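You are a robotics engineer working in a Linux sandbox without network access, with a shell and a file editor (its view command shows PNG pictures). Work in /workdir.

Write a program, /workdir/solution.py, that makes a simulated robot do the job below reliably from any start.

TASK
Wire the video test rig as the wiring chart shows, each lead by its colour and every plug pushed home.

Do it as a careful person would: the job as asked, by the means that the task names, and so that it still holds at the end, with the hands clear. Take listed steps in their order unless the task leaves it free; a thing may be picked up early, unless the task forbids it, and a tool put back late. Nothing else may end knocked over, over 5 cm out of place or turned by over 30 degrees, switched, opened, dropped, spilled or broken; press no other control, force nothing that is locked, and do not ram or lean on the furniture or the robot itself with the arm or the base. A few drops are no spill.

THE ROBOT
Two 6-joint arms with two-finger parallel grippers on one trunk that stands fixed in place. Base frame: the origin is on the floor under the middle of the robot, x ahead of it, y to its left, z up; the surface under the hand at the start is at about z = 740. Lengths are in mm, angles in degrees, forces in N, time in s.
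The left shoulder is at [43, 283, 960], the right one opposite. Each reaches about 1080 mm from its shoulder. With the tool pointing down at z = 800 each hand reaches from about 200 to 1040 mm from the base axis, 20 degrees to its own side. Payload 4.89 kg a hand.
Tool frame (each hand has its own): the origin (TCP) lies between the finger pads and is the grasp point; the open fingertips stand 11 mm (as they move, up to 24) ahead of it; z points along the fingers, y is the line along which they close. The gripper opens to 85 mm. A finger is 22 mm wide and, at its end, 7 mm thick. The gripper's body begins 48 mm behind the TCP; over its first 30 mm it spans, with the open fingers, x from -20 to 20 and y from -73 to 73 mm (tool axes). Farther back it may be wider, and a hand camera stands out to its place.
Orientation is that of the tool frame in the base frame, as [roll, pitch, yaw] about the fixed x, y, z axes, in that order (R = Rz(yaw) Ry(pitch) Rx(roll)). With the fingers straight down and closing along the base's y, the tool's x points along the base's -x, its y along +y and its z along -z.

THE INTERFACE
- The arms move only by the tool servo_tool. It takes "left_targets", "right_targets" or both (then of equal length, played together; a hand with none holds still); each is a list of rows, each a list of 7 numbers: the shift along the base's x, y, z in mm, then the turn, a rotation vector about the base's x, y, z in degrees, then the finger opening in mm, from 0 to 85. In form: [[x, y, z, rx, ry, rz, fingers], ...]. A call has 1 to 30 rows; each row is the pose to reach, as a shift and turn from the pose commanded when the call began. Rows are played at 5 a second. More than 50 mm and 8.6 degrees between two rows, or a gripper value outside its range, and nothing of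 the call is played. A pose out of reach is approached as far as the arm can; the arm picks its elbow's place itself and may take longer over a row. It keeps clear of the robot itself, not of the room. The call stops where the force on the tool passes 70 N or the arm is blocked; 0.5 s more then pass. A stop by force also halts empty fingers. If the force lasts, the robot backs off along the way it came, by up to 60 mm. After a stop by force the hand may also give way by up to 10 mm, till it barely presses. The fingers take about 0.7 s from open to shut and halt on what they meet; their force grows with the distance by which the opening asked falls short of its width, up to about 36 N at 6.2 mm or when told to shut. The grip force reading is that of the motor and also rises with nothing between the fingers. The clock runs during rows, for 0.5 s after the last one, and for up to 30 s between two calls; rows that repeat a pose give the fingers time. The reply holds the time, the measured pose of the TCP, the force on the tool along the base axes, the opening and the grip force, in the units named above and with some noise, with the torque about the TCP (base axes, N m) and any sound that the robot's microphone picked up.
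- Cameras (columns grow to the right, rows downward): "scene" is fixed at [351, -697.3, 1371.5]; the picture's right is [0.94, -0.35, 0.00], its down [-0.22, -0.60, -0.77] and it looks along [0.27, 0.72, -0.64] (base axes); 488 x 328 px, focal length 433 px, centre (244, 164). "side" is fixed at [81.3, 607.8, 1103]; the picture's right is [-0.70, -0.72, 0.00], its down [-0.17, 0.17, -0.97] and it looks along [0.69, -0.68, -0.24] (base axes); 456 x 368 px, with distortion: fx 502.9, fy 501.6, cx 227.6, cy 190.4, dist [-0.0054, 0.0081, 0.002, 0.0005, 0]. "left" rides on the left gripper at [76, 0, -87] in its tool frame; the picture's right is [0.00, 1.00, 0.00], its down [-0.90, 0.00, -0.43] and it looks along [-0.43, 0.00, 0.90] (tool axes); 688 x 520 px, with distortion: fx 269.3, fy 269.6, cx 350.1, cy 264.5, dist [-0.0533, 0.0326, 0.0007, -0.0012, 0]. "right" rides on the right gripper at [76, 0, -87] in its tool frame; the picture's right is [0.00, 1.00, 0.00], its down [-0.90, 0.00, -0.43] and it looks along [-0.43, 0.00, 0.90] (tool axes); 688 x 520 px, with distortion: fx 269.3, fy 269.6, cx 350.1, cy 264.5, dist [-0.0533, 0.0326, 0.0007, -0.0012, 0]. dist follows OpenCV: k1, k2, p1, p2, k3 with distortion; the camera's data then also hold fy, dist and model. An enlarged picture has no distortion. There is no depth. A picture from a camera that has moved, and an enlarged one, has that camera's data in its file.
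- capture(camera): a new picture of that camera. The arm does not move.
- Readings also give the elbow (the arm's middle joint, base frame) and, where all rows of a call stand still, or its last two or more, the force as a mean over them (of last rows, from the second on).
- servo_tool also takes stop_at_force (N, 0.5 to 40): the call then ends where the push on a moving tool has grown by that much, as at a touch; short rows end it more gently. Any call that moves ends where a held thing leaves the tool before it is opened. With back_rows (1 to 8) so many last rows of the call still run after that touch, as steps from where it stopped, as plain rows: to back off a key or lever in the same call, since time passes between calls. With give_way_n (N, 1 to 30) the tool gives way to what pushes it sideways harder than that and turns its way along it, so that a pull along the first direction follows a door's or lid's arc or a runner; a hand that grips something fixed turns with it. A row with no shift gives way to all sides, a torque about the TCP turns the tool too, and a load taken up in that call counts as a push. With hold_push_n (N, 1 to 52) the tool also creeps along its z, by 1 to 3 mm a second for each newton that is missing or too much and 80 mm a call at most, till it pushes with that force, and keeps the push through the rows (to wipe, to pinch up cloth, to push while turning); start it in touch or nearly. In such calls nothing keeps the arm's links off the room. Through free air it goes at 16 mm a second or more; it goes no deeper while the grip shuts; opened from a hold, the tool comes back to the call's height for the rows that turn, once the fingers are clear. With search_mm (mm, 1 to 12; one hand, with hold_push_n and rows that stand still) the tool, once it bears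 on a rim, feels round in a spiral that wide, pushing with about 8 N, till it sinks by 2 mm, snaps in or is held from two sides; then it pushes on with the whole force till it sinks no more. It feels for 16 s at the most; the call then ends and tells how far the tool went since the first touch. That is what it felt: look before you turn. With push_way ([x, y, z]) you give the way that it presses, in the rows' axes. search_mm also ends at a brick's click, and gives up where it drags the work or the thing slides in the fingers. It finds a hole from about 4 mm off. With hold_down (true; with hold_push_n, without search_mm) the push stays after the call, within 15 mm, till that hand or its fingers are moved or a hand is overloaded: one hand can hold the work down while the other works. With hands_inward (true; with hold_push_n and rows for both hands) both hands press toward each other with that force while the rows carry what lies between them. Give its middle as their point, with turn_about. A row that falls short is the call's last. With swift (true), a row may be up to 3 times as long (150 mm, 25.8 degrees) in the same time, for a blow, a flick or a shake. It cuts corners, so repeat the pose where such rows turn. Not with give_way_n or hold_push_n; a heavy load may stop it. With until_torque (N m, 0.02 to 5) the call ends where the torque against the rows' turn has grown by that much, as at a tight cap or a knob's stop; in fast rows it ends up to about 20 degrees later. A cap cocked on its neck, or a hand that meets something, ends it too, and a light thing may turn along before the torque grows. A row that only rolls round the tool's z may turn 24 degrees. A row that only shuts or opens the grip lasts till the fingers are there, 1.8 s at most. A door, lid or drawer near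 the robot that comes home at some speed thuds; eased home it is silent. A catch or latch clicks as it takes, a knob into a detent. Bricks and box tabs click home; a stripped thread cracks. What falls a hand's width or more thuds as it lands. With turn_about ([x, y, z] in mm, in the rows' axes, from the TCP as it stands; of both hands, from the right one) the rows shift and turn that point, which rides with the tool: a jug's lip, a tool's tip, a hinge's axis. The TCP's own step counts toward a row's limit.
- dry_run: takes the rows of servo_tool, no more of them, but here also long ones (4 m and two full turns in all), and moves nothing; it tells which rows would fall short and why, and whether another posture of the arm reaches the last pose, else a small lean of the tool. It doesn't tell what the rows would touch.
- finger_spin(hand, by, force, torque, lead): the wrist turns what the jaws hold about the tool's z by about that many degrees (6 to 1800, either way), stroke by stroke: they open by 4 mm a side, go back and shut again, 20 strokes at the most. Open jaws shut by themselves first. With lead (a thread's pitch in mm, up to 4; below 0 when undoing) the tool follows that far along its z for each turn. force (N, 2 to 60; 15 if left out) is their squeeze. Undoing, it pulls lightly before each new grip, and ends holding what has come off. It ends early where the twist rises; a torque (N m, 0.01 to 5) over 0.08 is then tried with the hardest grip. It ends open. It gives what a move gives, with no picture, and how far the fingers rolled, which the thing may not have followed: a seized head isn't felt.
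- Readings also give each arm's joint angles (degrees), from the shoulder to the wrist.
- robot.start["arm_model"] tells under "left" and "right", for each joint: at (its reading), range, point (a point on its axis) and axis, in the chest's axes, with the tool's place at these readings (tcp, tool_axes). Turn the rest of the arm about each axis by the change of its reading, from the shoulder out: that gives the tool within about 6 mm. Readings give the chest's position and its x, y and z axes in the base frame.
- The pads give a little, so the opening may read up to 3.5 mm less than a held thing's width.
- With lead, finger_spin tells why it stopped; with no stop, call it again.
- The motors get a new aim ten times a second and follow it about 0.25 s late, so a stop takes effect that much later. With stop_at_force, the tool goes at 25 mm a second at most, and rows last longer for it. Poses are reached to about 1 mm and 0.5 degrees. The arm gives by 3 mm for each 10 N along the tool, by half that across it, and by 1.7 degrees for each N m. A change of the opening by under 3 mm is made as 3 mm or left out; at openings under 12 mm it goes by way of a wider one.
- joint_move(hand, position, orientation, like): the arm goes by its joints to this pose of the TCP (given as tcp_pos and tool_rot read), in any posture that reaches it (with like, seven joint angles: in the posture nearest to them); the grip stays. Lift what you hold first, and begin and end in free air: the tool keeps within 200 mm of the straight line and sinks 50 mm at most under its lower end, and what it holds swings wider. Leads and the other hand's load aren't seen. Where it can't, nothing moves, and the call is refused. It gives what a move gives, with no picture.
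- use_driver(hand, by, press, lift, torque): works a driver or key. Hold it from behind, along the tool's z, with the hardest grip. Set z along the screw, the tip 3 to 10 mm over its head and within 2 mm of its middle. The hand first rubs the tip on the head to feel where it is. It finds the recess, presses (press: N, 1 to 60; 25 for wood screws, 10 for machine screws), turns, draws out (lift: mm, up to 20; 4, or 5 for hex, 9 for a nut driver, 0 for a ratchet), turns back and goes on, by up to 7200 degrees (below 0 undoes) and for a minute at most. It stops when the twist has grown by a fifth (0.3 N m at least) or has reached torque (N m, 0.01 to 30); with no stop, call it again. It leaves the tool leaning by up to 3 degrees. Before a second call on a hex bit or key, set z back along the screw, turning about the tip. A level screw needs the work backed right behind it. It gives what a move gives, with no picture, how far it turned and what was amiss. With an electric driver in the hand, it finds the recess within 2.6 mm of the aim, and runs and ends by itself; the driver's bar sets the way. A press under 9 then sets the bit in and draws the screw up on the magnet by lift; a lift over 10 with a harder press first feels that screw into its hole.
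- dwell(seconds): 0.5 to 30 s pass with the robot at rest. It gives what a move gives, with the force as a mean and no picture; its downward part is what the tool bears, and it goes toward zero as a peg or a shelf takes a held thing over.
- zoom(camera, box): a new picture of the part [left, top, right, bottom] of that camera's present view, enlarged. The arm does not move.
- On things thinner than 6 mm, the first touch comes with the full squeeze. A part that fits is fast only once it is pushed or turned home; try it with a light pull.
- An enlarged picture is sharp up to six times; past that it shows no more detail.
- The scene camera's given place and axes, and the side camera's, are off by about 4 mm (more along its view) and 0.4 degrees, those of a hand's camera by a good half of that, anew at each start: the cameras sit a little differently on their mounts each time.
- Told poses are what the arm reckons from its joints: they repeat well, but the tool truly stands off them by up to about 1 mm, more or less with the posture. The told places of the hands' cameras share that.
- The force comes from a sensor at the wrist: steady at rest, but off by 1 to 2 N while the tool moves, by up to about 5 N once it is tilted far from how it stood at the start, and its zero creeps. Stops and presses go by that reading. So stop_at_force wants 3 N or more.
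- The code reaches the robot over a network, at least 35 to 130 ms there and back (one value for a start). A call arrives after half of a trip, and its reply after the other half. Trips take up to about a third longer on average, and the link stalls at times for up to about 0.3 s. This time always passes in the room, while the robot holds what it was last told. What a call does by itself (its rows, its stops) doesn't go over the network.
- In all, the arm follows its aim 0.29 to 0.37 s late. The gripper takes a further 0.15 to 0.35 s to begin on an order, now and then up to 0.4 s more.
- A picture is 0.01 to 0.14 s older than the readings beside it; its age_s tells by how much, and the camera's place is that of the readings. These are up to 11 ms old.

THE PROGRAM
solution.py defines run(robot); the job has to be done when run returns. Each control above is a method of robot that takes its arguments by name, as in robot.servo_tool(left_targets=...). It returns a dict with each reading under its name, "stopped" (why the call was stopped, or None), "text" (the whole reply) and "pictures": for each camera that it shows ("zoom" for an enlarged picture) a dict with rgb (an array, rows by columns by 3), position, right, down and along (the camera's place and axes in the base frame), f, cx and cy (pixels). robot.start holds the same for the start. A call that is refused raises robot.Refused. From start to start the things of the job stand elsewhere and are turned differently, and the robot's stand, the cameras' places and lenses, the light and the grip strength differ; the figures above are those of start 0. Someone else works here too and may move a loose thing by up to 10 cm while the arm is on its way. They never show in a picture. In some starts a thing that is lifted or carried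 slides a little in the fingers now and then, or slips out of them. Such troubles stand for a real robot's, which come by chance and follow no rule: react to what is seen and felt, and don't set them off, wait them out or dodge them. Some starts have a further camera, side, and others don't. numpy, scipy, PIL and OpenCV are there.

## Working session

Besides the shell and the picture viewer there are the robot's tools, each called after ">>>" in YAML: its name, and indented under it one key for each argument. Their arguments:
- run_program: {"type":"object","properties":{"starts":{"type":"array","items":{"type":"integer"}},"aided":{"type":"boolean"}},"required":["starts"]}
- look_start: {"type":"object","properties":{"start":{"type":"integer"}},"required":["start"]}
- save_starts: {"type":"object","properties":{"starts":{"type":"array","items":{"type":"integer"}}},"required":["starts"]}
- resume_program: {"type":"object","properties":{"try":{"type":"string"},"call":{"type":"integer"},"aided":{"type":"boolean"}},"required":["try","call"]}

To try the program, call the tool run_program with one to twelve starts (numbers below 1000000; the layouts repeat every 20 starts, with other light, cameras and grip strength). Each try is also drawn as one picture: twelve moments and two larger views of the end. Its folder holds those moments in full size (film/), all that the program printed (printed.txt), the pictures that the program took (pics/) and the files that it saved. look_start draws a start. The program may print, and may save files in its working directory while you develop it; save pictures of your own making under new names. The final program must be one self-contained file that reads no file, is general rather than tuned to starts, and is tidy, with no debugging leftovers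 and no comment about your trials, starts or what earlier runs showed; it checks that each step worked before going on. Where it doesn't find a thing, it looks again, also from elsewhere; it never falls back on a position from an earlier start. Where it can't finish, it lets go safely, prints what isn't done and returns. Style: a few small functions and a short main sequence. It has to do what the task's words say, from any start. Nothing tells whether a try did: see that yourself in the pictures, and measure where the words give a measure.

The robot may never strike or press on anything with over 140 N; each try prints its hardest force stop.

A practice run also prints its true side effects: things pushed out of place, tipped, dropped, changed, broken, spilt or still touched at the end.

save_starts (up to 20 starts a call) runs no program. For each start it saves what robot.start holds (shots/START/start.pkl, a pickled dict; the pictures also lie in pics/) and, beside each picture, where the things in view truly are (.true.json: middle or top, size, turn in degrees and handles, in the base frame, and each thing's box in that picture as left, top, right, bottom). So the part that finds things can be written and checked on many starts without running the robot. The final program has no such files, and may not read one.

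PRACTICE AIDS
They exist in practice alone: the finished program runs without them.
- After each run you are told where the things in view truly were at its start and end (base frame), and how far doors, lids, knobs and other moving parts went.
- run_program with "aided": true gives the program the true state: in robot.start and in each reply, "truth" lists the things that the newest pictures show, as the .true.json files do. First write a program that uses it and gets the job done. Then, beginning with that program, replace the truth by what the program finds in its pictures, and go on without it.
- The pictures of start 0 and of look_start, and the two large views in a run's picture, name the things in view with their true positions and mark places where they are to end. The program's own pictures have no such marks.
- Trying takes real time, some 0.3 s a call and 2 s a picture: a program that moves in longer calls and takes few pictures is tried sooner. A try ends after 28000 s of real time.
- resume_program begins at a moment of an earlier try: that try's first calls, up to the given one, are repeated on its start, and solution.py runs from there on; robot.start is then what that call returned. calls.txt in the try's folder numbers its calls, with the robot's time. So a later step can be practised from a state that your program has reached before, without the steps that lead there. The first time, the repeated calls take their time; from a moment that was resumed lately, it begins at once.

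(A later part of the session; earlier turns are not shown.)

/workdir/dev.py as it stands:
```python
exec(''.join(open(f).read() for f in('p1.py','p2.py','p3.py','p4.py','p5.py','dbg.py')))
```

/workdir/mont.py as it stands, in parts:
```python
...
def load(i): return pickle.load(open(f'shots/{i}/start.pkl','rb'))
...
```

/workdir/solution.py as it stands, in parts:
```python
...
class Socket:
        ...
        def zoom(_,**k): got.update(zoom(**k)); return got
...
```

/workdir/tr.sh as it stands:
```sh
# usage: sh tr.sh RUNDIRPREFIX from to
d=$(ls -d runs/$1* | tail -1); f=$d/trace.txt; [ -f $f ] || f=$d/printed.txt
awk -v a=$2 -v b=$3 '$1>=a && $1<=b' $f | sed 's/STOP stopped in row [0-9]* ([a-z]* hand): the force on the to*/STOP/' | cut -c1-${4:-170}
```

>>> run_program:
  starts: [249,251,252,253,254,255,256,250,243,247]
  aided: true

```text
start 249: the program ran to its end; ended at 1052 s after 450 calls; force stops 0; side effects: none; picture: runs/044_start249/film.png
truly, at the start (base frame, mm): video lead middle [679.0, 56.0, 753.0]; jack plug middle [683.0, 288.0, 756.0], turned -150.0 degrees; jack plug middle [676.0, -176.0, 756.0], turned 1.0 degrees; audio lead middle [646.0, -90.0, 753.0]; jack plug middle [649.0, 142.0, 756.0], turned -151.0 degrees; jack plug middle [642.0, -322.0, 756.0], turned -5.0 degrees; video lead middle [617.0, 45.0, 753.0]; jack plug middle [620.0, 277.0, 756.0], turned -150.0 degrees; jack plug middle [613.0, -187.0, 756.0], turned -3.0 degrees; video lead middle [584.0, -75.0, 753.0]; jack plug middle [588.0, 157.0, 756.0], turned -146.0 degrees; jack plug middle [581.0, -307.0, 756.0], turned -5.0 degrees; audio lead middle [555.0, 64.0, 753.0]; jack plug middle [559.0, 296.0, 756.0], turned -144.0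 degrees; jack plug middle [552.0, -168.0, 756.0], turned -3.0 degrees; video lead middle [522.0, -86.0, 753.0]
truly, at the end (base frame, mm): video lead middle [587.0, -30.0, 770.0]; jack plug middle [706.0, 49.0, 792.0], turned 76.0 degrees; jack plug middle [705.0, -114.0, 792.0], turned 107.0 degrees; audio lead middle [587.0, 199.0, 770.0]; jack plug middle [708.0, 247.0, 792.0], turned 72.0 degrees; jack plug middle [708.0, 145.0, 792.0], turned 137.0 degrees; video lead middle [585.0, -246.0, 771.0]; jack plug middle [704.0, -190.0, 792.0], turned 89.0 degrees; jack plug middle [702.0, -303.0, 792.0], turned 90.0 degrees; video lead middle [598.0, -15.0, 778.0]; jack plug middle [707.0, 113.0, 792.0], turned 48.0 degrees; jack plug middle [704.0, -146.0, 792.0], turned -138.0 degrees; audio lead middle [587.0, 237.0, 772.0]; jack plug middle [708.0, 291.0, 792.0], turned 144.0 degrees; jack plug middle [708.0, 178.0, 792.0], turned 19.0 degrees; video lead middle [585.0, -12.0, 771.0]
snapped 14 max gap 4.7

start 251: the program ran to its end; ended at 1111 s after 457 calls; force stops 1, the hardest at 70 N; side effects: none; picture: runs/044_start251/film.png
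truly, at the start (base frame, mm): video lead middle [696.0, 97.0, 753.0]; jack plug middle [693.0, 329.0, 756.0], turned -67.0 degrees; jack plug middle [697.0, -135.0, 756.0], turned -13.0 degrees; audio lead middle [666.0, -50.0, 753.0]; jack plug middle [664.0, 182.0, 756.0], turned -69.0 degrees; jack plug middle [668.0, -282.0, 756.0], turned -47.0 degrees; video lead middle [633.0, 84.0, 753.0]; jack plug middle [631.0, 316.0, 756.0], turned -69.0 degrees; jack plug middle [636.0, -148.0, 756.0], turned -47.0 degrees; video lead middle [604.0, -36.0, 753.0]; jack plug middle [602.0, 196.0, 756.0], turned -66.0 degrees; jack plug middle [606.0, -268.0, 756.0], turned -25.0 degrees; audio lead middle [572.0, 102.0, 753.0]; jack plug middle [569.0, 334.0, 756.0], turned -39.0 degrees; jack plug middle [573.0, -130.0, 756.0], turned -18.0 degrees; video lead middle [542.0, -49.0, 753.0]
truly, at the end (base frame, mm): video lead middle [606.0, 9.0, 769.0]; jack plug middle [724.0, 91.0, 792.0], turned 62.0 degrees; jack plug middle [725.0, -73.0, 792.0], turned 97.0 degrees; audio lead middle [601.0, 247.0, 771.0]; jack plug middle [722.0, 290.0, 792.0], turned 80.0 degrees; jack plug middle [723.0, 187.0, 792.0], turned 139.0 degrees; video lead middle [604.0, -204.0, 769.0]; jack plug middle [723.0, -261.0, 792.0], turned 48.0 degrees; jack plug middle [726.0, -149.0, 792.0], turned 91.0 degrees; video lead middle [617.0, 23.0, 778.0]; jack plug middle [723.0, 155.0, 792.0], turned 48.0 degrees; jack plug middle [726.0, -105.0, 792.0], turned 175.0 degrees; audio lead middle [601.0, 280.0, 773.0]; jack plug middle [722.0, 333.0, 792.0], turned 168.0 degrees; jack plug middle [723.0, 219.0, 792.0], turned -7.0 degrees; video lead middle [604.0, 28.0, 770.0]
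snapped 14 max gap 3.4

start 252: the program ran to its end; ended at 996 s after 421 calls; force stops 0; side effects: none; picture: runs/044_start252/film.png
truly, at the start (base frame, mm): video lead middle [674.0, 40.0, 753.0]; jack plug middle [673.0, 272.0, 756.0], turned -68.0 degrees; jack plug middle [674.0, -192.0, 756.0], turned -14.0 degrees; audio lead middle [643.0, -106.0, 753.0]; jack plug middle [642.0, 126.0, 756.0], turned -69.0 degrees; jack plug middle [643.0, -338.0, 756.0], turned -47.0 degrees; video lead middle [611.0, 28.0, 753.0]; jack plug middle [611.0, 260.0, 756.0], turned -69.0 degrees; jack plug middle [612.0, -204.0, 756.0], turned -47.0 degrees; video lead middle [581.0, -92.0, 753.0]; jack plug middle [580.0, 140.0, 756.0], turned -67.0 degrees; jack plug middle [581.0, -324.0, 756.0], turned -25.0 degrees; audio lead middle [550.0, 46.0, 753.0]; jack plug middle [549.0, 278.0, 756.0], turned -39.0 degrees; jack plug middle [550.0, -186.0, 756.0], turned -18.0 degrees; video lead middle [519.0, -104.0, 753.0]
truly, at the end (base frame, mm): video lead middle [584.0, -47.0, 769.0]; jack plug middle [702.0, 34.0, 792.0], turned 71.0 degrees; jack plug middle [702.0, -130.0, 792.0], turned 98.0 degrees; audio lead middle [581.0, 183.0, 770.0]; jack plug middle [702.0, 233.0, 792.0], turned 78.0 degrees; jack plug middle [702.0, 130.0, 792.0], turned 173.0 degrees; video lead middle [583.0, -263.0, 770.0]; jack plug middle [702.0, -206.0, 792.0], turned -84.0 degrees; jack plug middle [703.0, -318.0, 792.0], turned 123.0 degrees; video lead middle [595.0, -33.0, 778.0]; jack plug middle [702.0, 98.0, 792.0], turned 66.0 degrees; jack plug middle [702.0, -162.0, 792.0], turned -176.0 degrees; audio lead middle [580.0, 222.0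, 772.0]; jack plug middle [701.0, 277.0, 792.0], turned -137.0 degrees; jack plug middle [702.0, 162.0, 792.0], turned -31.0 degrees; video lead middle [581.0, -29.0, 770.0]
snapped 14 max gap 3.8

start 253: the program ran to its end; ended at 1136 s after 454 calls; force stops 0; side effects: none; picture: runs/044_start253/film.png
truly, at the start (base frame, mm): video lead middle [690.0, 94.0, 753.0]; jack plug middle [697.0, 326.0, 756.0], turned -70.0 degrees; jack plug middle [682.0, -138.0, 756.0], turned -16.0 degrees; audio lead middle [654.0, -51.0, 753.0]; jack plug middle [662.0, 181.0, 756.0], turned -71.0 degrees; jack plug middle [647.0, -283.0, 756.0], turned -49.0 degrees; video lead middle [627.0, 84.0, 753.0]; jack plug middle [635.0, 316.0, 756.0], turned -71.0 degrees; jack plug middle [620.0, -148.0, 756.0], turned -49.0 degrees; video lead middle [593.0, -35.0, 753.0]; jack plug middle [600.0, 197.0, 756.0], turned -69.0 degrees; jack plug middle [585.0, -267.0, 756.0], turned -27.0 degrees; audio lead middle [566.0, 104.0, 753.0]; jack plug middle [574.0, 336.0, 756.0], turned -41.0 degrees; jack plug middle [558.0, -128.0, 756.0], turned -20.0 degrees; video lead middle [530.0, -45.0, 753.0]
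truly, at the end (base frame, mm): video lead middle [597.0, 10.0, 769.0]; jack plug middle [718.0, 88.0, 792.0], turned 47.0 degrees; jack plug middle [713.0, -77.0, 792.0], turned 104.0 degrees; audio lead middle [601.0, 249.0, 771.0]; jack plug middle [724.0, 287.0, 792.0], turned 77.0 degrees; jack plug middle [721.0, 183.0, 792.0], turned 176.0 degrees; video lead middle [590.0, -195.0, 768.0]; jack plug middle [706.0, -265.0, 792.0], turned -36.0 degrees; jack plug middle [710.0, -153.0, 792.0], turned 116.0 degrees; video lead middle [609.0, 24.0, 778.0]; jack plug middle [720.0, 151.0, 792.0], turned 38.0 degrees; jack plug middle [712.0, -109.0, 792.0], turned -107.0 degrees; audio lead middle [603.0, 284.0, 773.0]; jack plug middle [726.0, 331.0, 792.0], turned 109.0 degrees; jack plug middle [722.0, 216.0, 792.0], turned 3.0 degrees; video lead middle [595.0, 29.0, 770.0]
snapped 14 max gap 2.7

start 254: the program ran to its end; ended at 1139 s after 463 calls; force stops 0; side effects: none; picture: runs/044_start254/film.png
truly, at the start (base frame, mm): video lead middle [741.0, -6.0, 753.0]; jack plug middle [738.0, 226.0, 756.0], turned -67.0 degrees; jack plug middle [743.0, -238.0, 756.0], turned -13.0 degrees; audio lead middle [711.0, -153.0, 753.0]; jack plug middle [708.0, 79.0, 756.0], turned -69.0 degrees; jack plug middle [714.0, -385.0, 756.0], turned -47.0 degrees; video lead middle [679.0, -19.0, 753.0]; jack plug middle [676.0, 213.0, 756.0], turned -69.0 degrees; jack plug middle [681.0, -251.0, 756.0], turned -47.0 degrees; video lead middle [649.0, -139.0, 753.0]; jack plug middle [646.0, 92.0, 756.0], turned -66.0 degrees; jack plug middle [652.0, -372.0, 756.0], turned -24.0 degrees; audio lead middle [617.0, -2.0, 753.0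]; jack plug middle [614.0, 230.0, 756.0], turned -39.0 degrees; jack plug middle [619.0, -234.0, 756.0], turned -18.0 degrees; video lead middle [587.0, -152.0, 753.0]
truly, at the end (base frame, mm): video lead middle [652.0, -95.0, 769.0]; jack plug middle [769.0, -11.0, 792.0], turned 72.0 degrees; jack plug middle [771.0, -177.0, 792.0], turned 100.0 degrees; audio lead middle [646.0, 143.0, 771.0]; jack plug middle [766.0, 187.0, 792.0], turned 83.0 degrees; jack plug middle [768.0, 85.0, 792.0], turned -140.0 degrees; video lead middle [654.0, -299.0, 768.0]; jack plug middle [773.0, -364.0, 792.0], turned -45.0 degrees; jack plug middle [772.0, -253.0, 792.0], turned 92.0 degrees; video lead middle [663.0, -80.0, 776.0]; jack plug middle [768.0, 53.0, 792.0], turned 52.0 degrees; jack plug middle [772.0, -209.0, 792.0], turned 122.0 degrees; audio lead middle [646.0, 173.0, 773.0]; jack plug middle [766.0, 231.0, 792.0], turned -102.0 degrees; jack plug middle [768.0, 117.0, 792.0], turned -8.0 degrees; video lead middle [650.0, -77.0, 769.0]
snapped 14 max gap 3.2

start 255: the program ran to its end; ended at 1098 s after 458 calls; force stops 0; side effects: none; picture: runs/044_start255/film.png
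truly, at the start (base frame, mm): video lead middle [689.0, 3.0, 753.0]; jack plug middle [695.0, 235.0, 756.0], turned -149.0 degrees; jack plug middle [683.0, -229.0, 756.0], turned 5.0 degrees; audio lead middle [654.0, -142.0, 753.0]; jack plug middle [660.0, 89.0, 756.0], turned -143.0 degrees; jack plug middle [649.0, -374.0, 756.0], turned 11.0 degrees; video lead middle [627.0, -8.0, 753.0]; jack plug middle [633.0, 224.0, 756.0], turned -142.0 degrees; jack plug middle [621.0, -240.0, 756.0], turned 9.0 degrees; video lead middle [593.0, -127.0, 753.0]; jack plug middle [599.0, 105.0, 756.0], turned -140.0 degrees; jack plug middle [587.0, -359.0, 756.0], turned 9.0 degrees; audio lead middle [565.0, 12.0, 753.0]; jack plug middle [571.0, 244.0, 756.0], turned -135.0 degrees; jack plug middle [559.0, -220.0, 756.0], turned 8.0 degrees; video lead middle [530.0, -137.0, 753.0]
truly, at the end (base frame, mm): video lead middle [597.0, -83.0, 769.0]; jack plug middle [717.0, -4.0, 792.0], turned 73.0 degrees; jack plug middle [713.0, -169.0, 792.0], turned 107.0 degrees; audio lead middle [600.0, 156.0, 771.0]; jack plug middle [722.0, 194.0, 792.0], turned 77.0 degrees; jack plug middle [720.0, 92.0, 792.0], turned 160.0 degrees; video lead middle [595.0, -279.0, 767.0]; jack plug middle [708.0, -356.0, 792.0], turned -83.0 degrees; jack plug middle [711.0, -244.0, 792.0], turned -94.0 degrees; video lead middle [608.0, -69.0, 778.0]; jack plug middle [719.0, 60.0, 792.0], turned 51.0 degrees; jack plug middle [712.0, -200.0, 792.0], turned -144.0 degrees; audio lead middle [601.0, 188.0, 773.0]; jack plug middle [724.0, 238.0, 792.0], turned -158.0 degrees; jack plug middle [721.0, 124.0, 792.0], turned -91.0 degrees; video lead middle [595.0, -65.0, 770.0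]
snapped 14 max gap 2.9

start 256: the program ran to its end; ended at 1127 s after 463 calls; force stops 0; side effects: none; picture: runs/044_start256/film.png
truly, at the start (base frame, mm): video lead middle [692.0, 98.0, 753.0]; jack plug middle [692.0, 330.0, 756.0], turned -59.0 degrees; jack plug middle [692.0, -134.0, 756.0], turned -20.0 degrees; audio lead middle [661.0, -48.0, 753.0]; jack plug middle [661.0, 184.0, 756.0], turned -62.0 degrees; jack plug middle [661.0, -280.0, 756.0], turned -53.0 degrees; video lead middle [630.0, 86.0, 753.0]; jack plug middle [630.0, 318.0, 756.0], turned -62.0 degrees; jack plug middle [630.0, -146.0, 756.0], turned -53.0 degrees; video lead middle [599.0, -34.0, 753.0]; jack plug middle [599.0, 198.0, 756.0], turned -63.0 degrees; jack plug middle [599.0, -266.0, 756.0], turned -32.0 degrees; audio lead middle [568.0, 104.0, 753.0]; jack plug middle [568.0, 336.0, 756.0], turned -40.0 degrees; jack plug middle [568.0, -128.0, 756.0], turned -24.0 degrees; video lead middle [537.0, -46.0, 753.0]
truly, at the end (base frame, mm): video lead middle [602.0, 10.0, 769.0]; jack plug middle [720.0, 92.0, 792.0], turned 79.0 degrees; jack plug middle [720.0, -73.0, 792.0], turned 108.0 degrees; audio lead middle [599.0, 250.0, 772.0]; jack plug middle [720.0, 291.0, 792.0], turned 22.0 degrees; jack plug middle [720.0, 188.0, 792.0], turned 129.0 degrees; video lead middle [602.0, -192.0, 768.0]; jack plug middle [720.0, -260.0, 792.0], turned -51.0 degrees; jack plug middle [720.0, -149.0, 792.0], turned -91.0 degrees; video lead middle [613.0, 25.0, 778.0]; jack plug middle [720.0, 156.0, 792.0], turned 25.0 degrees; jack plug middle [720.0, -105.0, 792.0], turned -127.0 degrees; audio lead middle [599.0, 280.0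, 773.0]; jack plug middle [720.0, 335.0, 792.0], turned 111.0 degrees; jack plug middle [720.0, 220.0, 792.0], turned 11.0 degrees; video lead middle [599.0, 28.0, 770.0]
snapped 14 max gap 1.6

start 250: the program ran to its end; ended at 993 s after 426 calls; force stops 0; side effects: none; picture: runs/044_start250/film.png
truly, at the start (base frame, mm): video lead middle [703.0, 68.0, 753.0]; jack plug middle [542.0, 235.0, 756.0], turned -24.0 degrees; jack plug middle [863.0, -100.0, 756.0], turned 30.0 degrees; audio lead middle [781.0, -59.0, 753.0]; jack plug middle [620.0, 108.0, 756.0], turned -26.0 degrees; jack plug middle [942.0, -226.0, 756.0], turned -4.0 degrees; video lead middle [666.0, 16.0, 753.0]; jack plug middle [505.0, 183.0, 756.0], turned -26.0 degrees; jack plug middle [827.0, -151.0, 756.0], turned -4.0 degrees; video lead middle [727.0, -92.0, 753.0]; jack plug middle [566.0, 75.0, 756.0], turned -23.0 degrees; jack plug middle [888.0, -259.0, 756.0], turned 19.0 degrees; audio lead middle [609.0, -14.0, 753.0]; jack plug middle [448.0, 153.0, 756.0], turned 5.0 degrees; jack plug middle [770.0, -181.0, 756.0], turned 25.0 degrees; video lead middle [690.0, -144.0, 753.0]
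truly, at the end (base frame, mm): video lead middle [698.0, -58.0, 769.0]; jack plug middle [727.0, 83.0, 792.0], turned 124.0 degrees; jack plug middle [841.0, -36.0, 792.0], turned 150.0 degrees; audio lead middle [537.0, 107.0, 770.0]; jack plug middle [589.0, 226.0, 792.0], turned 105.0 degrees; jack plug middle [661.0, 152.0, 792.0], turned -160.0 degrees; video lead middle [851.0, -216.0, 770.0]; jack plug middle [894.0, -90.0, 792.0], turned 133.0 degrees; jack plug middle [971.0, -171.0, 792.0], turned 134.0 degrees; video lead middle [696.0, -40.0, 778.0]; jack plug middle [683.0, 129.0, 792.0], turned 93.0 degrees; jack plug middle [863.0, -59.0, 792.0], turned -141.0 degrees; audio lead middle [510.0, 134.0, 772.0]; jack plug middle [559.0, 258.0, 792.0], turned 50.0 degrees; jack plug middle [638.0, 175.0, 792.0], turned 95.0 degrees; video lead middle [683.0, -46.0, 770.0]
snapped 14 max gap 0.9

start 243: the program ran to its end; ended at 1122 s after 466 calls; force stops 0; side effects: none; picture: runs/044_start243/film.png
truly, at the start (base frame, mm): video lead middle [692.0, 198.0, 753.0]; jack plug middle [692.0, 430.0, 756.0], turned -59.0 degrees; jack plug middle [692.0, -34.0, 756.0], turned -20.0 degrees; audio lead middle [661.0, 52.0, 753.0]; jack plug middle [661.0, 284.0, 756.0], turned -62.0 degrees; jack plug middle [661.0, -180.0, 756.0], turned -53.0 degrees; video lead middle [630.0, 186.0, 753.0]; jack plug middle [630.0, 418.0, 756.0], turned -62.0 degrees; jack plug middle [630.0, -46.0, 756.0], turned -53.0 degrees; video lead middle [599.0, 66.0, 753.0]; jack plug middle [599.0, 298.0, 756.0], turned -63.0 degrees; jack plug middle [599.0, -166.0, 756.0], turned -32.0 degrees; audio lead middle [568.0, 204.0, 753.0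]; jack plug middle [568.0, 436.0, 756.0], turned -40.0 degrees; jack plug middle [568.0, -28.0, 756.0], turned -24.0 degrees; video lead middle [537.0, 54.0, 753.0]
truly, at the end (base frame, mm): video lead middle [602.0, 111.0, 769.0]; jack plug middle [720.0, 193.0, 792.0], turned 57.0 degrees; jack plug middle [720.0, 28.0, 792.0], turned 100.0 degrees; audio lead middle [598.0, 353.0, 772.0]; jack plug middle [718.0, 394.0, 792.0], turned 73.0 degrees; jack plug middle [720.0, 289.0, 792.0], turned -93.0 degrees; video lead middle [604.0, -86.0, 769.0]; jack plug middle [720.0, -160.0, 792.0], turned -31.0 degrees; jack plug middle [721.0, -48.0, 792.0], turned 105.0 degrees; video lead middle [613.0, 125.0, 777.0]; jack plug middle [720.0, 257.0, 792.0], turned -27.0 degrees; jack plug middle [720.0, -4.0, 792.0], turned -123.0 degrees; audio lead middle [598.0, 385.0, 773.0]; jack plug middle [720.0, 438.0, 792.0], turned -84.0 degrees; jack plug middle [721.0, 321.0, 792.0], turned -90.0 degrees; video lead middle [599.0, 128.0, 770.0]
snapped 14 max gap 3.3

start 247: the program ran to its end; ended at 1574 s after 626 calls; force stops 0; side effects: none; picture: runs/044_start247/film.png
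truly, at the start (base frame, mm): video lead middle [728.0, 193.0, 753.0]; jack plug middle [730.0, 425.0, 756.0], turned -68.0 degrees; jack plug middle [725.0, -39.0, 756.0], turned -15.0 degrees; audio lead middle [695.0, 48.0, 753.0]; jack plug middle [697.0, 279.0, 756.0], turned -70.0 degrees; jack plug middle [692.0, -185.0, 756.0], turned -48.0 degrees; video lead middle [665.0, 182.0, 753.0]; jack plug middle [668.0, 414.0, 756.0], turned -70.0 degrees; jack plug middle [663.0, -50.0, 756.0], turned -48.0 degrees; video lead middle [633.0, 62.0, 753.0]; jack plug middle [636.0, 294.0, 756.0], turned -67.0 degrees; jack plug middle [631.0, -170.0, 756.0], turned -26.0 degrees; audio lead middle [604.0, 200.0, 753.0]; jack plug middle [606.0, 432.0, 756.0], turned -40.0 degrees; jack plug middle [601.0, -32.0, 756.0], turned -19.0 degrees; video lead middle [571.0, 51.0, 753.0]
truly, at the end (base frame, mm): video lead middle [635.0, 104.0, 772.0]; jack plug middle [756.0, 186.0, 792.0], turned 65.0 degrees; jack plug middle [754.0, 22.0, 792.0], turned 116.0 degrees; audio lead middle [695.0, 251.0, 790.0]; jack plug middle [758.0, 380.0, 792.0], turned 87.0 degrees; jack plug middle [756.0, 281.0, 791.0], turned -93.0 degrees; video lead middle [697.0, 63.0, 795.0]; jack plug middle [754.0, -54.0, 792.0], turned 91.0 degrees; jack plug middle [626.0, 43.0, 764.0], turned -104.0 degrees; video lead middle [647.0, 120.0, 779.0]; jack plug middle [757.0, 249.0, 792.0], turned 39.0 degrees; jack plug middle [754.0, -10.0, 792.0], turned -166.0 degrees; audio lead middle [637.0, 373.0, 772.0]; jack plug middle [759.0, 425.0, 792.0], turned -89.0 degrees; jack plug middle [757.0, 313.0, 792.0], turned -90.0 degrees; video lead middle [634.0, 125.0, 771.0]
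snapped 13 max gap inf
Not done: one purple plug is not home in its socket.
```

```bash
cd /workdir; python stats4.py 044 500; grep -n "STOP!" runs/044_*/trace.txt | cut -c1-220
```

```text
044_start243
    651 purple: T651 F(l,carry1 0.2) !carry T732 @-142,278,8/96 @-94,-200,8/-79 pull LAY !carry T861 @-128,202,7/89 @-134,-234,8/-50 * *
044_start247
    667 purple: T667 F(l,carry1 0.4) !carry T751 @-173,258,8/93 @-94,-211,7/-60 pull LAY !carry moved(-4,-6) T882 @-180,74,11/142 @-98,-213,7/-60 pull LAY !carry moved(-6,-4) T1001 @-196,83,14/139 @-96,-206,6/-51 !pick T1085 @-204,80,7/147 @-100,-220,7/-40 !pick T1172 @-172,93,9/102 @-100,-145,8/16 !pick T1264 @-175,113,7/72 * T1372 @-116,-77,11/16 @-116,-77,10/16 !pick T1395 @-116,-76,12/17 @-116,-76,11/16 !pick T1417 @-116,-77,10/16 @-115,-77,5/15 !pick
044_start249
    636 purple: T636 pull !carry T710 @-102,293,8/89 @-100,-198,6/-90 F(l,carry1 0.1) !carry T798 @-120,282,8/91 @-96,-202,6/-80 * *
044_start250
    656 purple: T656 F(l,carry1 0.1) !carry T735 @-128,275,8/94 @-98,-202,6/-82 * *
044_start251
    650 purple: T650 F(l,carry1 0.6) !carry T732 @-194,242,8/84 @-89,-223,6/-74 pull LAY !carry T862 @-135,203,6/85 @-138,-226,6/-143 * *
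044_start252
    653 purple: T653 F(l,carry1 0.3) !carry T736 @-156,279,7/93 @-98,-203,7/-81 * *
044_start253
    665 purple: T665 F(l,carry1 0.6) !carry T749 @-195,239,7/82 @-91,-207,7/-64 pull LAY !carry T881 @-128,204,6/80 @-142,-265,7/-73 * *
044_start254
    672 purple: T672 F(l,carry1 0.4) !carry T758 @-178,258,7/94 @-93,-210,7/-59 pull LAY !carry T888 @-131,203,7/84 @-142,-271,8/-74 * *
044_start255
    642 purple: T642 F(l,carry1 0.4) !carry T721 @-176,264,6/94 @-94,-204,5/-63 pull LAY !carry T850 @-128,202,7/84 @-146,-264,5/-73 * *
044_start256
    661 purple: T661 F(l,carry1 0.4) !carry T742 @-173,260,7/92 @-91,-207,6/-61 pull LAY !carry T873 @-130,202,6/83 @-144,-265,5/-76 * *
runs/044_start251/trace.txt:169:  967    let_go r [ -19.2 -297.    64.4] F[-0.6 -0.8  0.3] g19.6 STOP! stopped in row 2 (right hand): the force on the tool passed its limit at 70 stops so far: 1, the hardest at 70 N
runs/044_start254/trace.txt:28:  176    enter l tip [ 8.4  1.1 -0.8] F[-1.  -1.   0.1] g13.2 STOP! stopped in row 2 (left hand): it sank and bears again, or is held from two  the left tool went since the first touch: [3.
```

```bash
cd /workdir; sh tr.sh 044_start251 875 1000 170; echo; sh tr.sh 044_start247 765 885 170
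```

```text
  876 pick purple left
  878    #353,355 plug purple c0.57 a[ 84.9  -0.6 -15.8] at [-135.2  202.7    5.8]
  878    plan [-21.3   0. ] [ 0. 14.] clear 55.5 cords 3.1 | [-21.3   0. ] [ 0. 14.] clear 55.5 cords 3.1 |
  896    set_down l [-137.1  187.7   24.7] F[0.7 0.6 1.2] g21.6 
  898 pick purple right
  899    #360,362 plug purple c0.56 a[-143.4   -0.3  -17. ] at [-138.2 -226.2    6.2]
  899    plan [-21.3   0. ] [ 0. 14.] clear 29.2 cords 99.0 | [-21.3   0. ] [ 0. 14.] clear 29.2 cords 99.0 |
  918    set_down r [-126.  -217.6   25.5] F[-0.2  0.2 -0.3] g21.6 
  919 carry True
  948 insert right purple
  951    #374 held purple c0.43 d[ 0.7 -0.1 -1.6] a[-0.3 -0.  -1.5]
  951    #375 ring c0.56 d[ 0.4 -0.5 -0.6] at [   1.1 -297.5   41.7]
  959    enter r tip [ 9.3 -0.2 -0.4] F[-1.6 -1.6 -0.7] g12.7 STOP
  961    press_home r tip [11.9 -0.3  0.7] F[-3.6 -2.4  0.8] g12.7 STOP
  964    rock r tip [16.3  0.1  7.3] F[-11.7  -7.    9.9] g12.7  heard: snap
  967    let_go r [ -19.2 -297.    64.4] F[-0.6 -0.8  0.3] g19.6 STOP! stopped in row 2 (right hand): the force on the tool passed its limit at 70 stops so far: 1, the ha
  969    let_go r [ -44.6 -297.9  171.3] F[-0.7 -0.9 -0.4] g19.6  stops so far: 1, the hardest at 70 N
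  971    step_aside r [-129.9 -475.6  250. ] F[-0.7  0.2 -0.5] g22.4  stops so far: 1, the hardest at 70 N
  971 insert left purple
  973    insert l [ -50.6 -184.8  136.3] F[ 0.7 -0.1  0.6] g12.7  stops so far: 1, the hardest at 70 N
  975    line_up l [ -49.4 -185.9   57.1] F[0.5 0.2 0.9] g12.7  stops so far: 1, the hardest at 70 N
  975    #387 held purple c0.47 d[ 1.   0.1 -1.1] a[ 0.1  0.  -1.5]
  975    #388 ring c0.55 d[ 0.5  0.8 -0.7] at [   2.  -184.7   41.6]
  977    enter l tip [-10.6  -0.1  -0.5] F[ 0.3 -0.6  0.7] g12.7  stops so far: 1, the hardest at 70 N
  978    enter l tip [-5.   0.1  0.2] F[ 0.1 -0.2  1. ] g12.7  stops so far: 1, the hardest at 70 N
  979    enter l tip [-3.8  0.3  0.2] F[ 0.4 -0.5  0.5] g12.7  stops so far: 1, the hardest at 70 N
  983    enter l tip [10.3 -0.  -0.7] F[ 0.4 -0.1  0.4] g12.7 STOP stops so far: 1, the hardest at 70 N
  987    press_home l tip [15.4 -0.2 -0.8] F[ 0.4 -0.5 -0.4] g12.7 STOP heard: snap stops so far: 1, the hardest at 70 N
  988    let_go l [ -17.4 -184.5   56.7] F[ 0.7 -0.3  0.5] g19.2  stops so far: 1, the hardest at 70 N
  990    let_go l [ -46.3 -183.5  162.2] F[ 0.9 -0.2  0.2] g19.6  stops so far: 1, the hardest at 70 N
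  990 wire white
  990 take 100
  993    move_both l [-79.9 189.9 250.2] F[0.1 0.7 0.5] g22.4 r [ -80.6 -189.8  250.3] F[ 0.1  0.3 -0.6] g22.4  stops so far: 1, the hardest at 70 N
  997    take l [-161.2  368.1  196.5] F[0.5 0.6 0.7] g22.4 r [-163.9 -233.6  196.3] F[-0.5  0.2 -0.3] g22.4  stops so far: 1, the hardest at 70 N
  997 pick white left
  998    locate l [-241.   368.7  196.6] F[0.7 0.6 0.4] g22.4  stops so far: 1, the hardest at 70 N
  998    #400,402 plug white c0.57 a[89.3 -0.  -1.2] at [-161.7  312.1    5.7]
  998    plan [-21.9  -0. ] [ 0. 14.] clear 72.4 cords 10.4 | [-21.9  -0. ] [ 0. 14.] clear 72.4 cords 10.4 |

  765 pick purple left
  767    #316,318 plug purple c0.42 a[92.7 -0.1  7.6] at [-172.7  257.5    8.5]
  767    plan [-21.9   0. ] [ 0. 14.] clear 68.4 cords -3.7 | [-21.9   0. ] [ 0. 14.] clear 68.4 cords -3.7 |
  786    set_down l [-171.9  235.    28.7] F[ 1.1 -0.3  1.8] g22.0 STOP
  786    FLANKED
  790 pick purple right
  791    #324,326 plug purple c0.56 a[-59.8   0.    0.6] at [ -93.9 -210.9    7.4]
  791    plan [-21.9   0. ] [ 0. 14.] clear 33.5 cords 99.0 | [-21.9   0. ] [ 0. 14.] clear 33.5 cords 99.0 |
  811    set_down r [-104.  -192.2   25.8] F[0.3 0.2 1.4] g21.7 STOP
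  813 carry True
  834    carry l [-148.9    8.7  211.1] F[ 2.8  3.3 -3.5] g12.9 r [-149.6 -267.5  208.6] F[-0.5  2.6  0.3] g12.9 STOP
  834 lay_anew right left
  834 put_down
  842    set_down l [-171.7  236.5   31.3] F[0.2 0.4 1.2] g12.9 STOP
  866    lay_anew r [-122.9 -272.5  416.6] F[-0.5  3.3 -1.5] g12.9 STOP
  866 put_down
  876    set_down r [-103.2 -192.2   28.5] F[0.  0.4 1. ] g12.9 STOP
  879   -> carry False
  882    again white [-4.5 -6.   0. ]
  882 take 170
```

```bash
cd /workdir; python - <<'EOF'
import pickle
for r,a,b in (('044_start251',858,960),('044_start247',748,900)):
    L=pickle.load(open(f'runs/{r}/log.pkl','rb'))
    print(r,[(i,e['who'][:6],e['hand'][0],round(e['t'])) for i,e in enumerate(L) if 'jpg' in e and a<e['t']<b])
EOF
cat t3.py; grep -n "def loadlog" -A14 dbg.py
```

```text
044_start251 [(347, 'look_b', 'l', 862), (348, 'look_b', 'r', 862), (350, 'look_b', 'l', 871), (351, 'look_b', 'r', 871), (353, 'locate', 'l', 876), (355, 'locate', 'l', 878), (360, 'locate', 'r', 898), (362, 'locate', 'r', 899), (374, 'line_u', 'r', 951), (375, 'line_u', 'r', 951)]
044_start247 [(310, 'look_b', 'l', 751), (311, 'look_b', 'r', 751), (313, 'look_b', 'l', 761), (314, 'look_b', 'r', 761), (316, 'locate', 'l', 765), (318, 'locate', 'l', 767), (324, 'locate', 'r', 790), (326, 'locate', 'r', 791), (347, 'look_b', 'l', 882), (348, 'look_b', 'r', 882), (350, 'look_b', 'l', 892), (351, 'look_b', 'r', 892), (353, 'locate', 'l', 897), (355, 'locate', 'l', 899)]
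exec(open('dev.py').read())
import sys
ims=[];names=[]
for a in sys.argv[1].split():
    r,ii=a.split(':'); L=loadlog(r)
    for i in ii.split(','):
        if i[0]=='t': i=min((k for k,e in enumerate(L) if 'view' in e and e['who'] in('<listcomp>','look_both') and e['hand'][0]==i[1] and e['t']>=float(i[2:])))
        i=int(i); ims.append(overlay(L[i])); names.append('%s#%d'%(r[-2:],i))
montage(ims,int(sys.argv[2]),float(sys.argv[3]),names=names)
22:def loadlog(run):
23-    L=pickle.load(open(sorted(glob.glob(f'runs/{run}*'))[-1]+'/log.pkl','rb'))
24-    tint={}
25-    for e in L:
26-        if 'jpg' in e:
27-            e['pic']=dict(rgb=cv2.imdecode(e['jpg'],1),right=e['axes'][0],down=e['axes'][1],along=e['axes'][2],f=e['f'],cx=e['c'][0],cy=e['c'][1])
28-            if e['who']=='calibrate':
29-                g=fit_pads(View(e['pic'],e['position'],1),e['tool'],e['gap'])[2]; tint[e['hand']]=g/g[1]
30-    L=[Lazy(e) for e in L]
31-    for e in L:
32-        if 'jpg' in e: e['tint']=1 if e['who']=='calibrate' else tint.get(e['hand'],1)
33-    return L
34-def overlay(e):
35-    im=u8(e['view'].rgb)
36-    for k,c,p0,p,con in e['fits']:
```

```bash
cd /workdir; python t3.py "044_start247:313,316,350,347 044_start251:351,374" 3 0.62; python - <<'EOF'
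import pickle,numpy as np
np.set_printoptions(precision=1,suppress=True)
L=pickle.load(open('/workdir/runs/044_start251/log.pkl','rb'))
rig=[e for e in L if e['who']=='rig'][0]['rig']
for e in L:
    if e['who']=='servo' and 958<e['t']<970:
        T=np.linalg.inv(rig)@e['tool']['right']; print(round(e['t'],1),e['by'],T[:3,3],np.degrees(np.arcsin(T[0,2])).round(1),e['F']['right'],e['gaps'],e['stop'])
EOF
```

```text
958.6 enter [ -24.8 -297.6   55.9] 15.5 [-1.6, -1.6, -0.7] {'right': 12.7} stopped in row 17 (right hand): the force on the tool changed by as much as was asked; the commanded pose now lies on the row's line, as far along as the tool got
961.4 press_home [ -22.4 -297.6   56.5] 16.3 [-3.6, -2.4, 0.8] {'right': 12.7} stopped in row 11 (right hand): the force on the tool changed by as much as was asked; the commanded pose now lies on the row's line, as far along as the tool got
964.4 rock [ -17.  -297.2   65.2] 12.8 [-11.7, -7.0, 9.9] {'right': 12.7} None
967.2 let_go [ -19.2 -297.    64.4] 13.4 [-0.6, -0.8, 0.3] {'right': 19.6} stopped in row 2 (right hand): the force on the tool passed its limit at 70 N (the readings are from after the stop); the commanded pose is now the measured one
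969.1 let_go [ -44.6 -297.9  171.3] 13.5 [-0.7, -0.9, -0.4] {'right': 19.6} None
```

View /workdir/v/a.png

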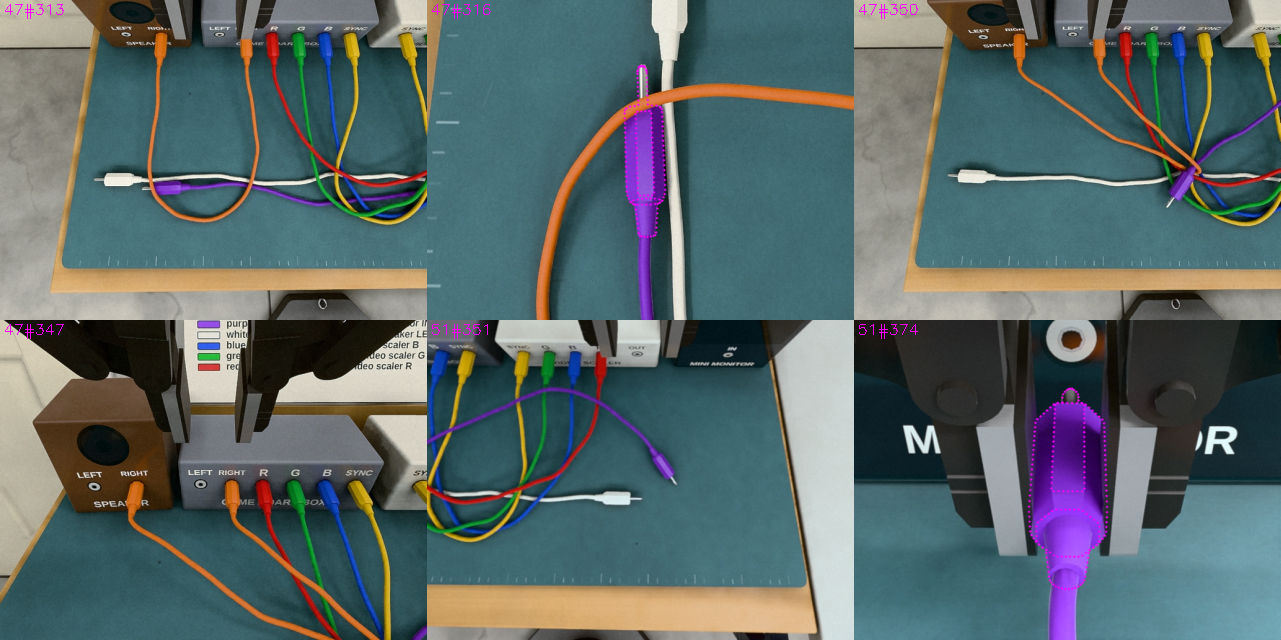

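```bash
cd /workdir; cat > t18.py <<'EOF'
import pickle,glob,numpy as np
np.set_printoptions(precision=1,suppress=True,linewidth=200)
n=0;tot=0
for d in sorted(glob.glob('runs/03[3-7]_*')+glob.glob('runs/04[0-9]_*')):
    try: L=pickle.load(open(d+'/log.pkl','rb'))
    except Exception as e: continue
    rig=[e for e in L if e['who']=='rig'][0]['rig']; S=[e for e in L if e['who']=='servo']; tot+=1
    for k,e in enumerate(S):
        if e['by']=='rock' and S[k-1]['by']!='rock':
            h=list(e['tool'])[0]; T=lambda e:np.linalg.inv(rig)@e['tool'][h]; P=lambda e:np.degrees(np.arcsin(T(e)[0,2]))
            j=k
            while S[j]['by']=='rock': j+=1
            n+=1
            if n%4==0 or d[5:8] in('033','034','036','040','044'): print(d[5:],h[0],'n',j-k,'d',(T(e)-T(S[k-1]))[:3,3],'%.1f'%(P(e)-P(S[k-1])),'F',np.array(e['F'][h]),'| last x %.1f'%T(S[j-1])[0,3],np.array(S[j-1]['F'][h]),'|',S[j]['by'],(T(S[j])-T(S[j-1]))[:3,3],np.array(S[j]['F'][h]))
print(n,tot)
EOF
python t18.py | tail -40
```

```text
033_start237 l n 1 d [6.1 0.  0.4] -5.3 F [-17.4   1.5  -0.3] | last x -17.3 [-17.4   1.5  -0.3] | let_go [-0.1  0.1  0. ] [ 0.3 -1.  -0.2]
033_start262 r n 2 d [3.1 0.2 0.3] -5.9 F [-18.8  -3.    1.8] | last x -15.7 [-23.9  -2.6   1.8] | let_go [-0.1 -0.1  0.1] [-0.3 -0.3  0.2]
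034_start201 r n 2 d [2.1 0.5 1.1] -5.0 F [-19.6  -2.    0.5] | last x -20.9 [-20.9   0.2   2.1] | let_go [0.  0.  0.1] [-0.5  0.1 -0.2]
034_start203 r n 1 d [3.4 0.3 1.7] -5.1 F [-18.4  -5.1   3.4] | last x -20.4 [-18.4  -5.1   3.4] | let_go [-0.2  0.1  0. ] [ 0.4  0.3 -0.4]
035_start222 r n 2 d [ 2.2 -0.   0.7] -5.3 F [-17.2   0.8   2.4] | last x -19.3 [-22.2  -3.3   2.3] | let_go [0.  0.  0.2] [-1.1 -0.5  1.2]
035_start222 l n 4 d [ 2.5 -0.   2. ] -5.0 F [-19.4   3.3   0. ] | last x -13.4 [-19.2  -1.6  -2.8] | let_go [ 0.1 -0.   0.1] [-0.2 -1.   1.4]
035_start224 l n 1 d [ 7.6 -0.1  2.5] -4.7 F [-9.6 -0.8  0.2] | last x -20.8 [-9.6 -0.8  0.2] | let_go [ 0.1 -0.   0.1] [-1.2 -0.8  0.1]
035_start224 r n 4 d [-0.  -0.1  0. ] -0.0 F [-10.4   0.6   1.1] | last x -20.3 [-24.6   1.2   5.1] | let_go [-0.6  1.   2.1] [-0.9  4.1  3.5]
035_start226 l n 1 d [ 5.  -0.5  2.7] -4.9 F [-16.8   1.4  -0.8] | last x -24.4 [-16.8   1.4  -0.8] | press_home [0.  0.  0.1] [ 0.7 -1.4 -0.7]
035_start227 r n 2 d [1.4 0.3 0.7] -2.9 F [-14.5  -1.6  -0.3] | last x -19.5 [-17.9  -0.6  -0.8] | press_home [0.  0.  0.1] [0.1 0.8 0.1]
035_start229 r n 2 d [2.7 0.1 0.3] -5.9 F [-17.    2.6  -4.6] | last x -20.7 [-14.5   1.8  -5.9] | let_go [-0.1 -0.  -0.2] [-0.5  1.1 -1.1]
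035_start230 l n 2 d [ 2.6 -0.   1.7] -4.8 F [-11.4 -14.1  -1.4] | last x -17.6 [-4.5 -7.1 -6.8] | let_go [-0.1  0.1 -0.4] [ 0.5  0.2 -0.2]
035_start234 r n 3 d [3.1 0.  2.3] -4.6 F [-16.7  -1.2   1.8] | last x -15.3 [-15.   -2.2   3.1] | let_go [-0.2  0.   0. ] [-0.3  0.4 -0.5]
035_start235 l n 4 d [ 3.1 -0.4  1.4] -5.7 F [-19.2   5.3   4.5] | last x -17.2 [-22.4   2.3  -1.6] | let_go [0.1 0.  0.2] [1.4 0.1 0.1]
035_start238 r n 3 d [2.8 0.  2.9] -4.6 F [-14.5  -3.5   1.1] | last x -20.0 [-18.1  -2.9   2.7] | press_home [-0.1 -0.   0. ] [-0.2 -0.9  0.6]
035_start238 r n 4 d [2.4 0.1 2.2] -4.5 F [-16.   -2.5   0.5] | last x -16.9 [-20.2  -2.5  -1.6] | let_go [-0.1 -0.   0.1] [ 0.  -1.8  1.1]
037_start244 r n 1 d [4.3 0.5 0.8] -3.7 F [-16.   -1.7  -1.5] | last x -21.7 [-16.   -1.7  -1.5] | let_go [-0.1  0.1  0. ] [ 0.8  0.5 -1. ]
040_start247 r n 2 d [ 2.3 -0.2  0.9] -4.8 F [-18.2  -2.   -1.4] | last x -18.5 [-21.5  -2.8   1.3] | let_go [0.  0.  0.1] [-0.6  0.2  1.2]
040_start247 l n 1 d [ 5.1 -0.1  1.6] -5.2 F [-17.8  -3.9   2.1] | last x -18.7 [-17.8  -3.9   2.1] | let_go [-0.2  0.1 -0.1] [-0.5 -0.8  0.3]
040_start248 r n 2 d [2.5 0.1 0.9] -5.5 F [-18.5  -2.   -0.1] | last x -19.3 [-21.4  -2.8   1.9] | let_go [0.  0.  0.1] [ 0.5 -0.5 -0.4]
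040_start253 l n 2 d [ 2.1 -0.1  0.7] -4.5 F [-17.9   1.7   1.5] | last x -20.7 [-21.2   2.3   3. ] | let_go [0.  0.  0.1] [ 0.6 -0.1  0. ]
040_start254 l n 2 d [ 2.6 -0.2  0.8] -5.3 F [-20.5   0.5   0.2] | last x -20.5 [-22.5  -0.1   2.4] | let_go [ 0.   0.1 -0.4] [-0.7  0.5  0.5]
044_start247 l n 2 d [ 1.7 -0.1  1.8] -4.5 F [-16.8   6.   -1.2] | last x -22.5 [-14.5   5.   -2.4] | press_home [0. 0. 0.] [-0.7 -0.6  0.1]
044_start251 r n 1 d [5.4 0.3 8.7] -3.5 F [-11.7  -7.    9.9] | last x -17.0 [-11.7  -7.    9.9] | let_go [-2.2  0.2 -0.8] [-0.6 -0.8  0.3]
044_start254 l n 2 d [ 2.5 -0.1  0.8] -5.3 F [-18.    3.4  -0.9] | last x -19.0 [-17.1   2.7   0.1] | let_go [0. 0. 0.] [-1.4  0.1 -0.2]
66 63
```

```bash
cd /workdir; cat > t19.py <<'EOF'
import pickle,glob,numpy as np
np.set_printoptions(precision=1,suppress=True,linewidth=200)
R=[]
for d in sorted(glob.glob('runs/0[1-4][0-9]_*')):
    try: L=pickle.load(open(d+'/log.pkl','rb')); rig=[e for e in L if e['who']=='rig'][0]['rig']
    except Exception as e: continue
    S=[e for e in L if e['who']=='servo']
    for k,e in enumerate(S):
        if e['by']=='rock' and S[k-1]['by']!='rock':
            h=list(e['tool'])[0]; T=lambda e:np.linalg.inv(rig)@e['tool'][h]; P=lambda e:np.degrees(np.arcsin(T(e)[0,2]))
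            R.append((d[5:],h,T(e)[1,3],(T(e)-T(S[k-1]))[:3,3],P(S[k-1]),P(e)-P(S[k-1]),np.array(e['F'][h])))
print(len(R))
for r in R:
    if r[2]<-280 or abs(r[3][2])>3.5: print(r[0],r[1][0],'y%.0f'%r[2],r[3],'pitch %.1f %.1f'%r[4:6],r[6])
EOF
python t19.py
```

```text
109
016_start44 r y-298 [ 2.6 -0.   2.4] pitch 6.2 -5.0 [-18.1  -2.8   1.1]
016_start45 r y-296 [ 1.9 -0.1  2. ] pitch 1.5 -3.9 [-20.5  -0.9   2.1]
016_start50 r y-296 [4.4 0.1 2.7] pitch 20.6 -4.7 [-11.1 -10.8  -0.3]
027_start73 l y254 [ 2.2 -0.   7.1] pitch -12.4 -3.3 [-17.5  -1.   10.9]
027_start74 r y-296 [2.6 0.2 0.6] pitch 11.3 -5.2 [-18.1  -1.6   1.3]
035_start221 r y-297 [4.3 0.  2.8] pitch 21.3 -4.9 [-18.6  -2.2   2.2]
035_start222 r y-296 [2.4 0.2 2.5] pitch 3.8 -4.8 [-18.7  -2.    0.6]
035_start224 r y-297 [ 2.8 -0.4  1.3] pitch 4.4 -4.7 [-16.5  -4.2   0.4]
035_start227 r y-297 [ 8.3 -0.2  2.6] pitch 19.0 -4.7 [-12.6  -2.3  -0.8]
035_start235 r y-297 [8.3 0.1 2.6] pitch 19.8 -4.8 [-7.1  0.7  1.5]
035_start238 r y-297 [2.4 0.1 2.2] pitch 5.5 -4.5 [-16.   -2.5   0.5]
043_start248 r y-296 [2.9 0.  6.9] pitch 10.5 -3.6 [-18.1  -2.4   6.6]
044_start251 r y-297 [5.4 0.3 8.7] pitch 16.3 -3.5 [-11.7  -7.    9.9]
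```

```bash
cd /workdir; awk '$2>957 && $2<970' runs/044_start251/calls.txt; cp solution.py dev_044.py; python - <<'EOF'
import pickle,numpy as np
L=pickle.load(open('/workdir/runs/044_start251/log.pkl','rb'))
ring=L[375]['fits'][0][3]
s=open('/workdir/p1.py').read()+f'''
ring=np.array({ring.tolist()})
def show(r,tag):
    print(tag,*[(k,np.round(r[k],1).tolist()) for k in('right_tcp_pos','right_tool_rot','right_ft_force','right_moment','right_joint angles','left_joint angles','right_finger_gap')],r['stopped'])
def pics(robot):
    robot.capture(camera='scene'); robot.zoom(camera='right',box=[270,290,430,410])
def run(robot):
    r=robot.start; show(r,'start'); pics(robot)
    rows=[[0,0,0,*(a*ring[:3,1]).tolist(),0] for a in np.linspace(0,5,13)[1:]]
    r=robot.servo_tool(right_targets=rows,hold_push_n=20,push_way=ring[:3,0].tolist(),turn_about=(ring[:3,3]-r['right_tcp_pos']).tolist()); show(r,'rock'); pics(robot)
    r=robot.servo_tool(right_targets=[[0,0,0,0,0,0,19]]*3); show(r,'open'); pics(robot)
'''
open('/workdir/solution.py','w').write(s)
EOF
```

```text
390 958.6 s servo_tool
391 961.4 s servo_tool
392 964.4 s servo_tool
393 967.2 s servo_tool
394 969.1 s servo_tool
```

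>>> resume_program:
  try: "044_start251"
  call: 391
  aided: true

```text
start 251: the program ran to its end; ended at 967 s after 8 calls; force stops 0; side effects: rig screen is still touched; rig purple lead b is still touched; picture: runs/045_start251/film.png
truly, at the start (base frame, mm): video lead middle [696.0, 97.0, 753.0]; jack plug middle [693.0, 329.0, 756.0], turned -67.0 degrees; jack plug middle [697.0, -135.0, 756.0], turned -13.0 degrees; audio lead middle [666.0, -50.0, 753.0]; jack plug middle [664.0, 182.0, 756.0], turned -69.0 degrees; jack plug middle [668.0, -282.0, 756.0], turned -47.0 degrees; video lead middle [633.0, 84.0, 753.0]; jack plug middle [631.0, 316.0, 756.0], turned -69.0 degrees; jack plug middle [636.0, -148.0, 756.0], turned -47.0 degrees; video lead middle [604.0, -36.0, 753.0]; jack plug middle [602.0, 196.0, 756.0], turned -66.0 degrees; jack plug middle [606.0, -268.0, 756.0], turned -25.0 degrees; audio lead middle [572.0, 102.0, 753.0]; jack plug middle [569.0, 334.0, 756.0], turned -39.0 degrees; jack plug middle [573.0, -130.0, 756.0], turned -18.0 degrees; video lead middle [542.0, -49.0, 753.0]
truly, at the end (base frame, mm): video lead middle [606.0, 9.0, 769.0]; jack plug middle [724.0, 91.0, 792.0], turned 62.0 degrees; jack plug middle [725.0, -73.0, 792.0], turned 97.0 degrees; audio lead middle [600.0, 246.0, 771.0]; jack plug middle [721.0, 290.0, 792.0], turned 82.0 degrees; jack plug middle [723.0, 187.0, 792.0], turned 138.0 degrees; video lead middle [607.0, -159.0, 796.0]; jack plug middle [728.0, -261.0, 801.0], turned 173.0 degrees; jack plug middle [690.0, -52.0, 871.0], turned 89.0 degrees; video lead middle [617.0, 23.0, 778.0]; jack plug middle [723.0, 155.0, 792.0], turned 47.0 degrees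; jack plug middle [726.0, -105.0, 792.0], turned 174.0 degrees; audio lead middle [572.0, 102.0, 753.0]; jack plug middle [569.0, 334.0, 756.0], turned 3.0 degrees; jack plug middle [573.0, -131.0, 756.0], turned 180.0 degrees; video lead middle [604.0, 30.0, 770.0]
start ('right_tcp_pos', [715.8, -261.7, 806.5]) ('right_tool_rot', [179.9, 16.3, -179.6]) ('right_ft_force', [-3.6, -2.4, 0.8]) ('right_moment', [0.7, -0.8, -0.2]) ('right_joint angles', [2.3, 34.9, 0.0, 104.6, 155.8, 90.4, 1.8]) ('left_joint angles', [29.4, 41.2, 0.0, 76.3, 129.5, 97.0, 29.3]) ('right_finger_gap', 12.7) stopped in row 11 (right hand): the force on the tool changed by as much as was asked; the commanded pose now lies on the row's line, as far along as the tool got
rock ('right_tcp_pos', [720.3, -261.5, 814.5]) ('right_tool_rot', [179.9, 13.0, -179.6]) ('right_ft_force', [-18.6, -1.6, 16.0]) ('right_moment', [-1.6, -1.8, 0.1]) ('right_joint angles', [2.2, 34.8, 0.0, 101.2, 148.9, 90.3, 1.8]) ('left_joint angles', [29.4, 41.2, 0.0, 76.3, 129.5, 97.0, 29.3]) ('right_finger_gap', 12.7) None
open ('right_tcp_pos', [721.6, -261.0, 814.9]) ('right_tool_rot', [179.8, 13.2, -179.7]) ('right_ft_force', [-13.4, -0.8, 12.6]) ('right_moment', [-0.1, -1.6, -0.1]) ('right_joint angles', [2.2, 34.8, 0.0, 101.1, 149.1, 90.2, 1.9]) ('left_joint angles', [29.4, 41.2, 0.0, 76.3, 129.5, 97.0, 29.3]) ('right_finger_gap', 19.6) None
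```

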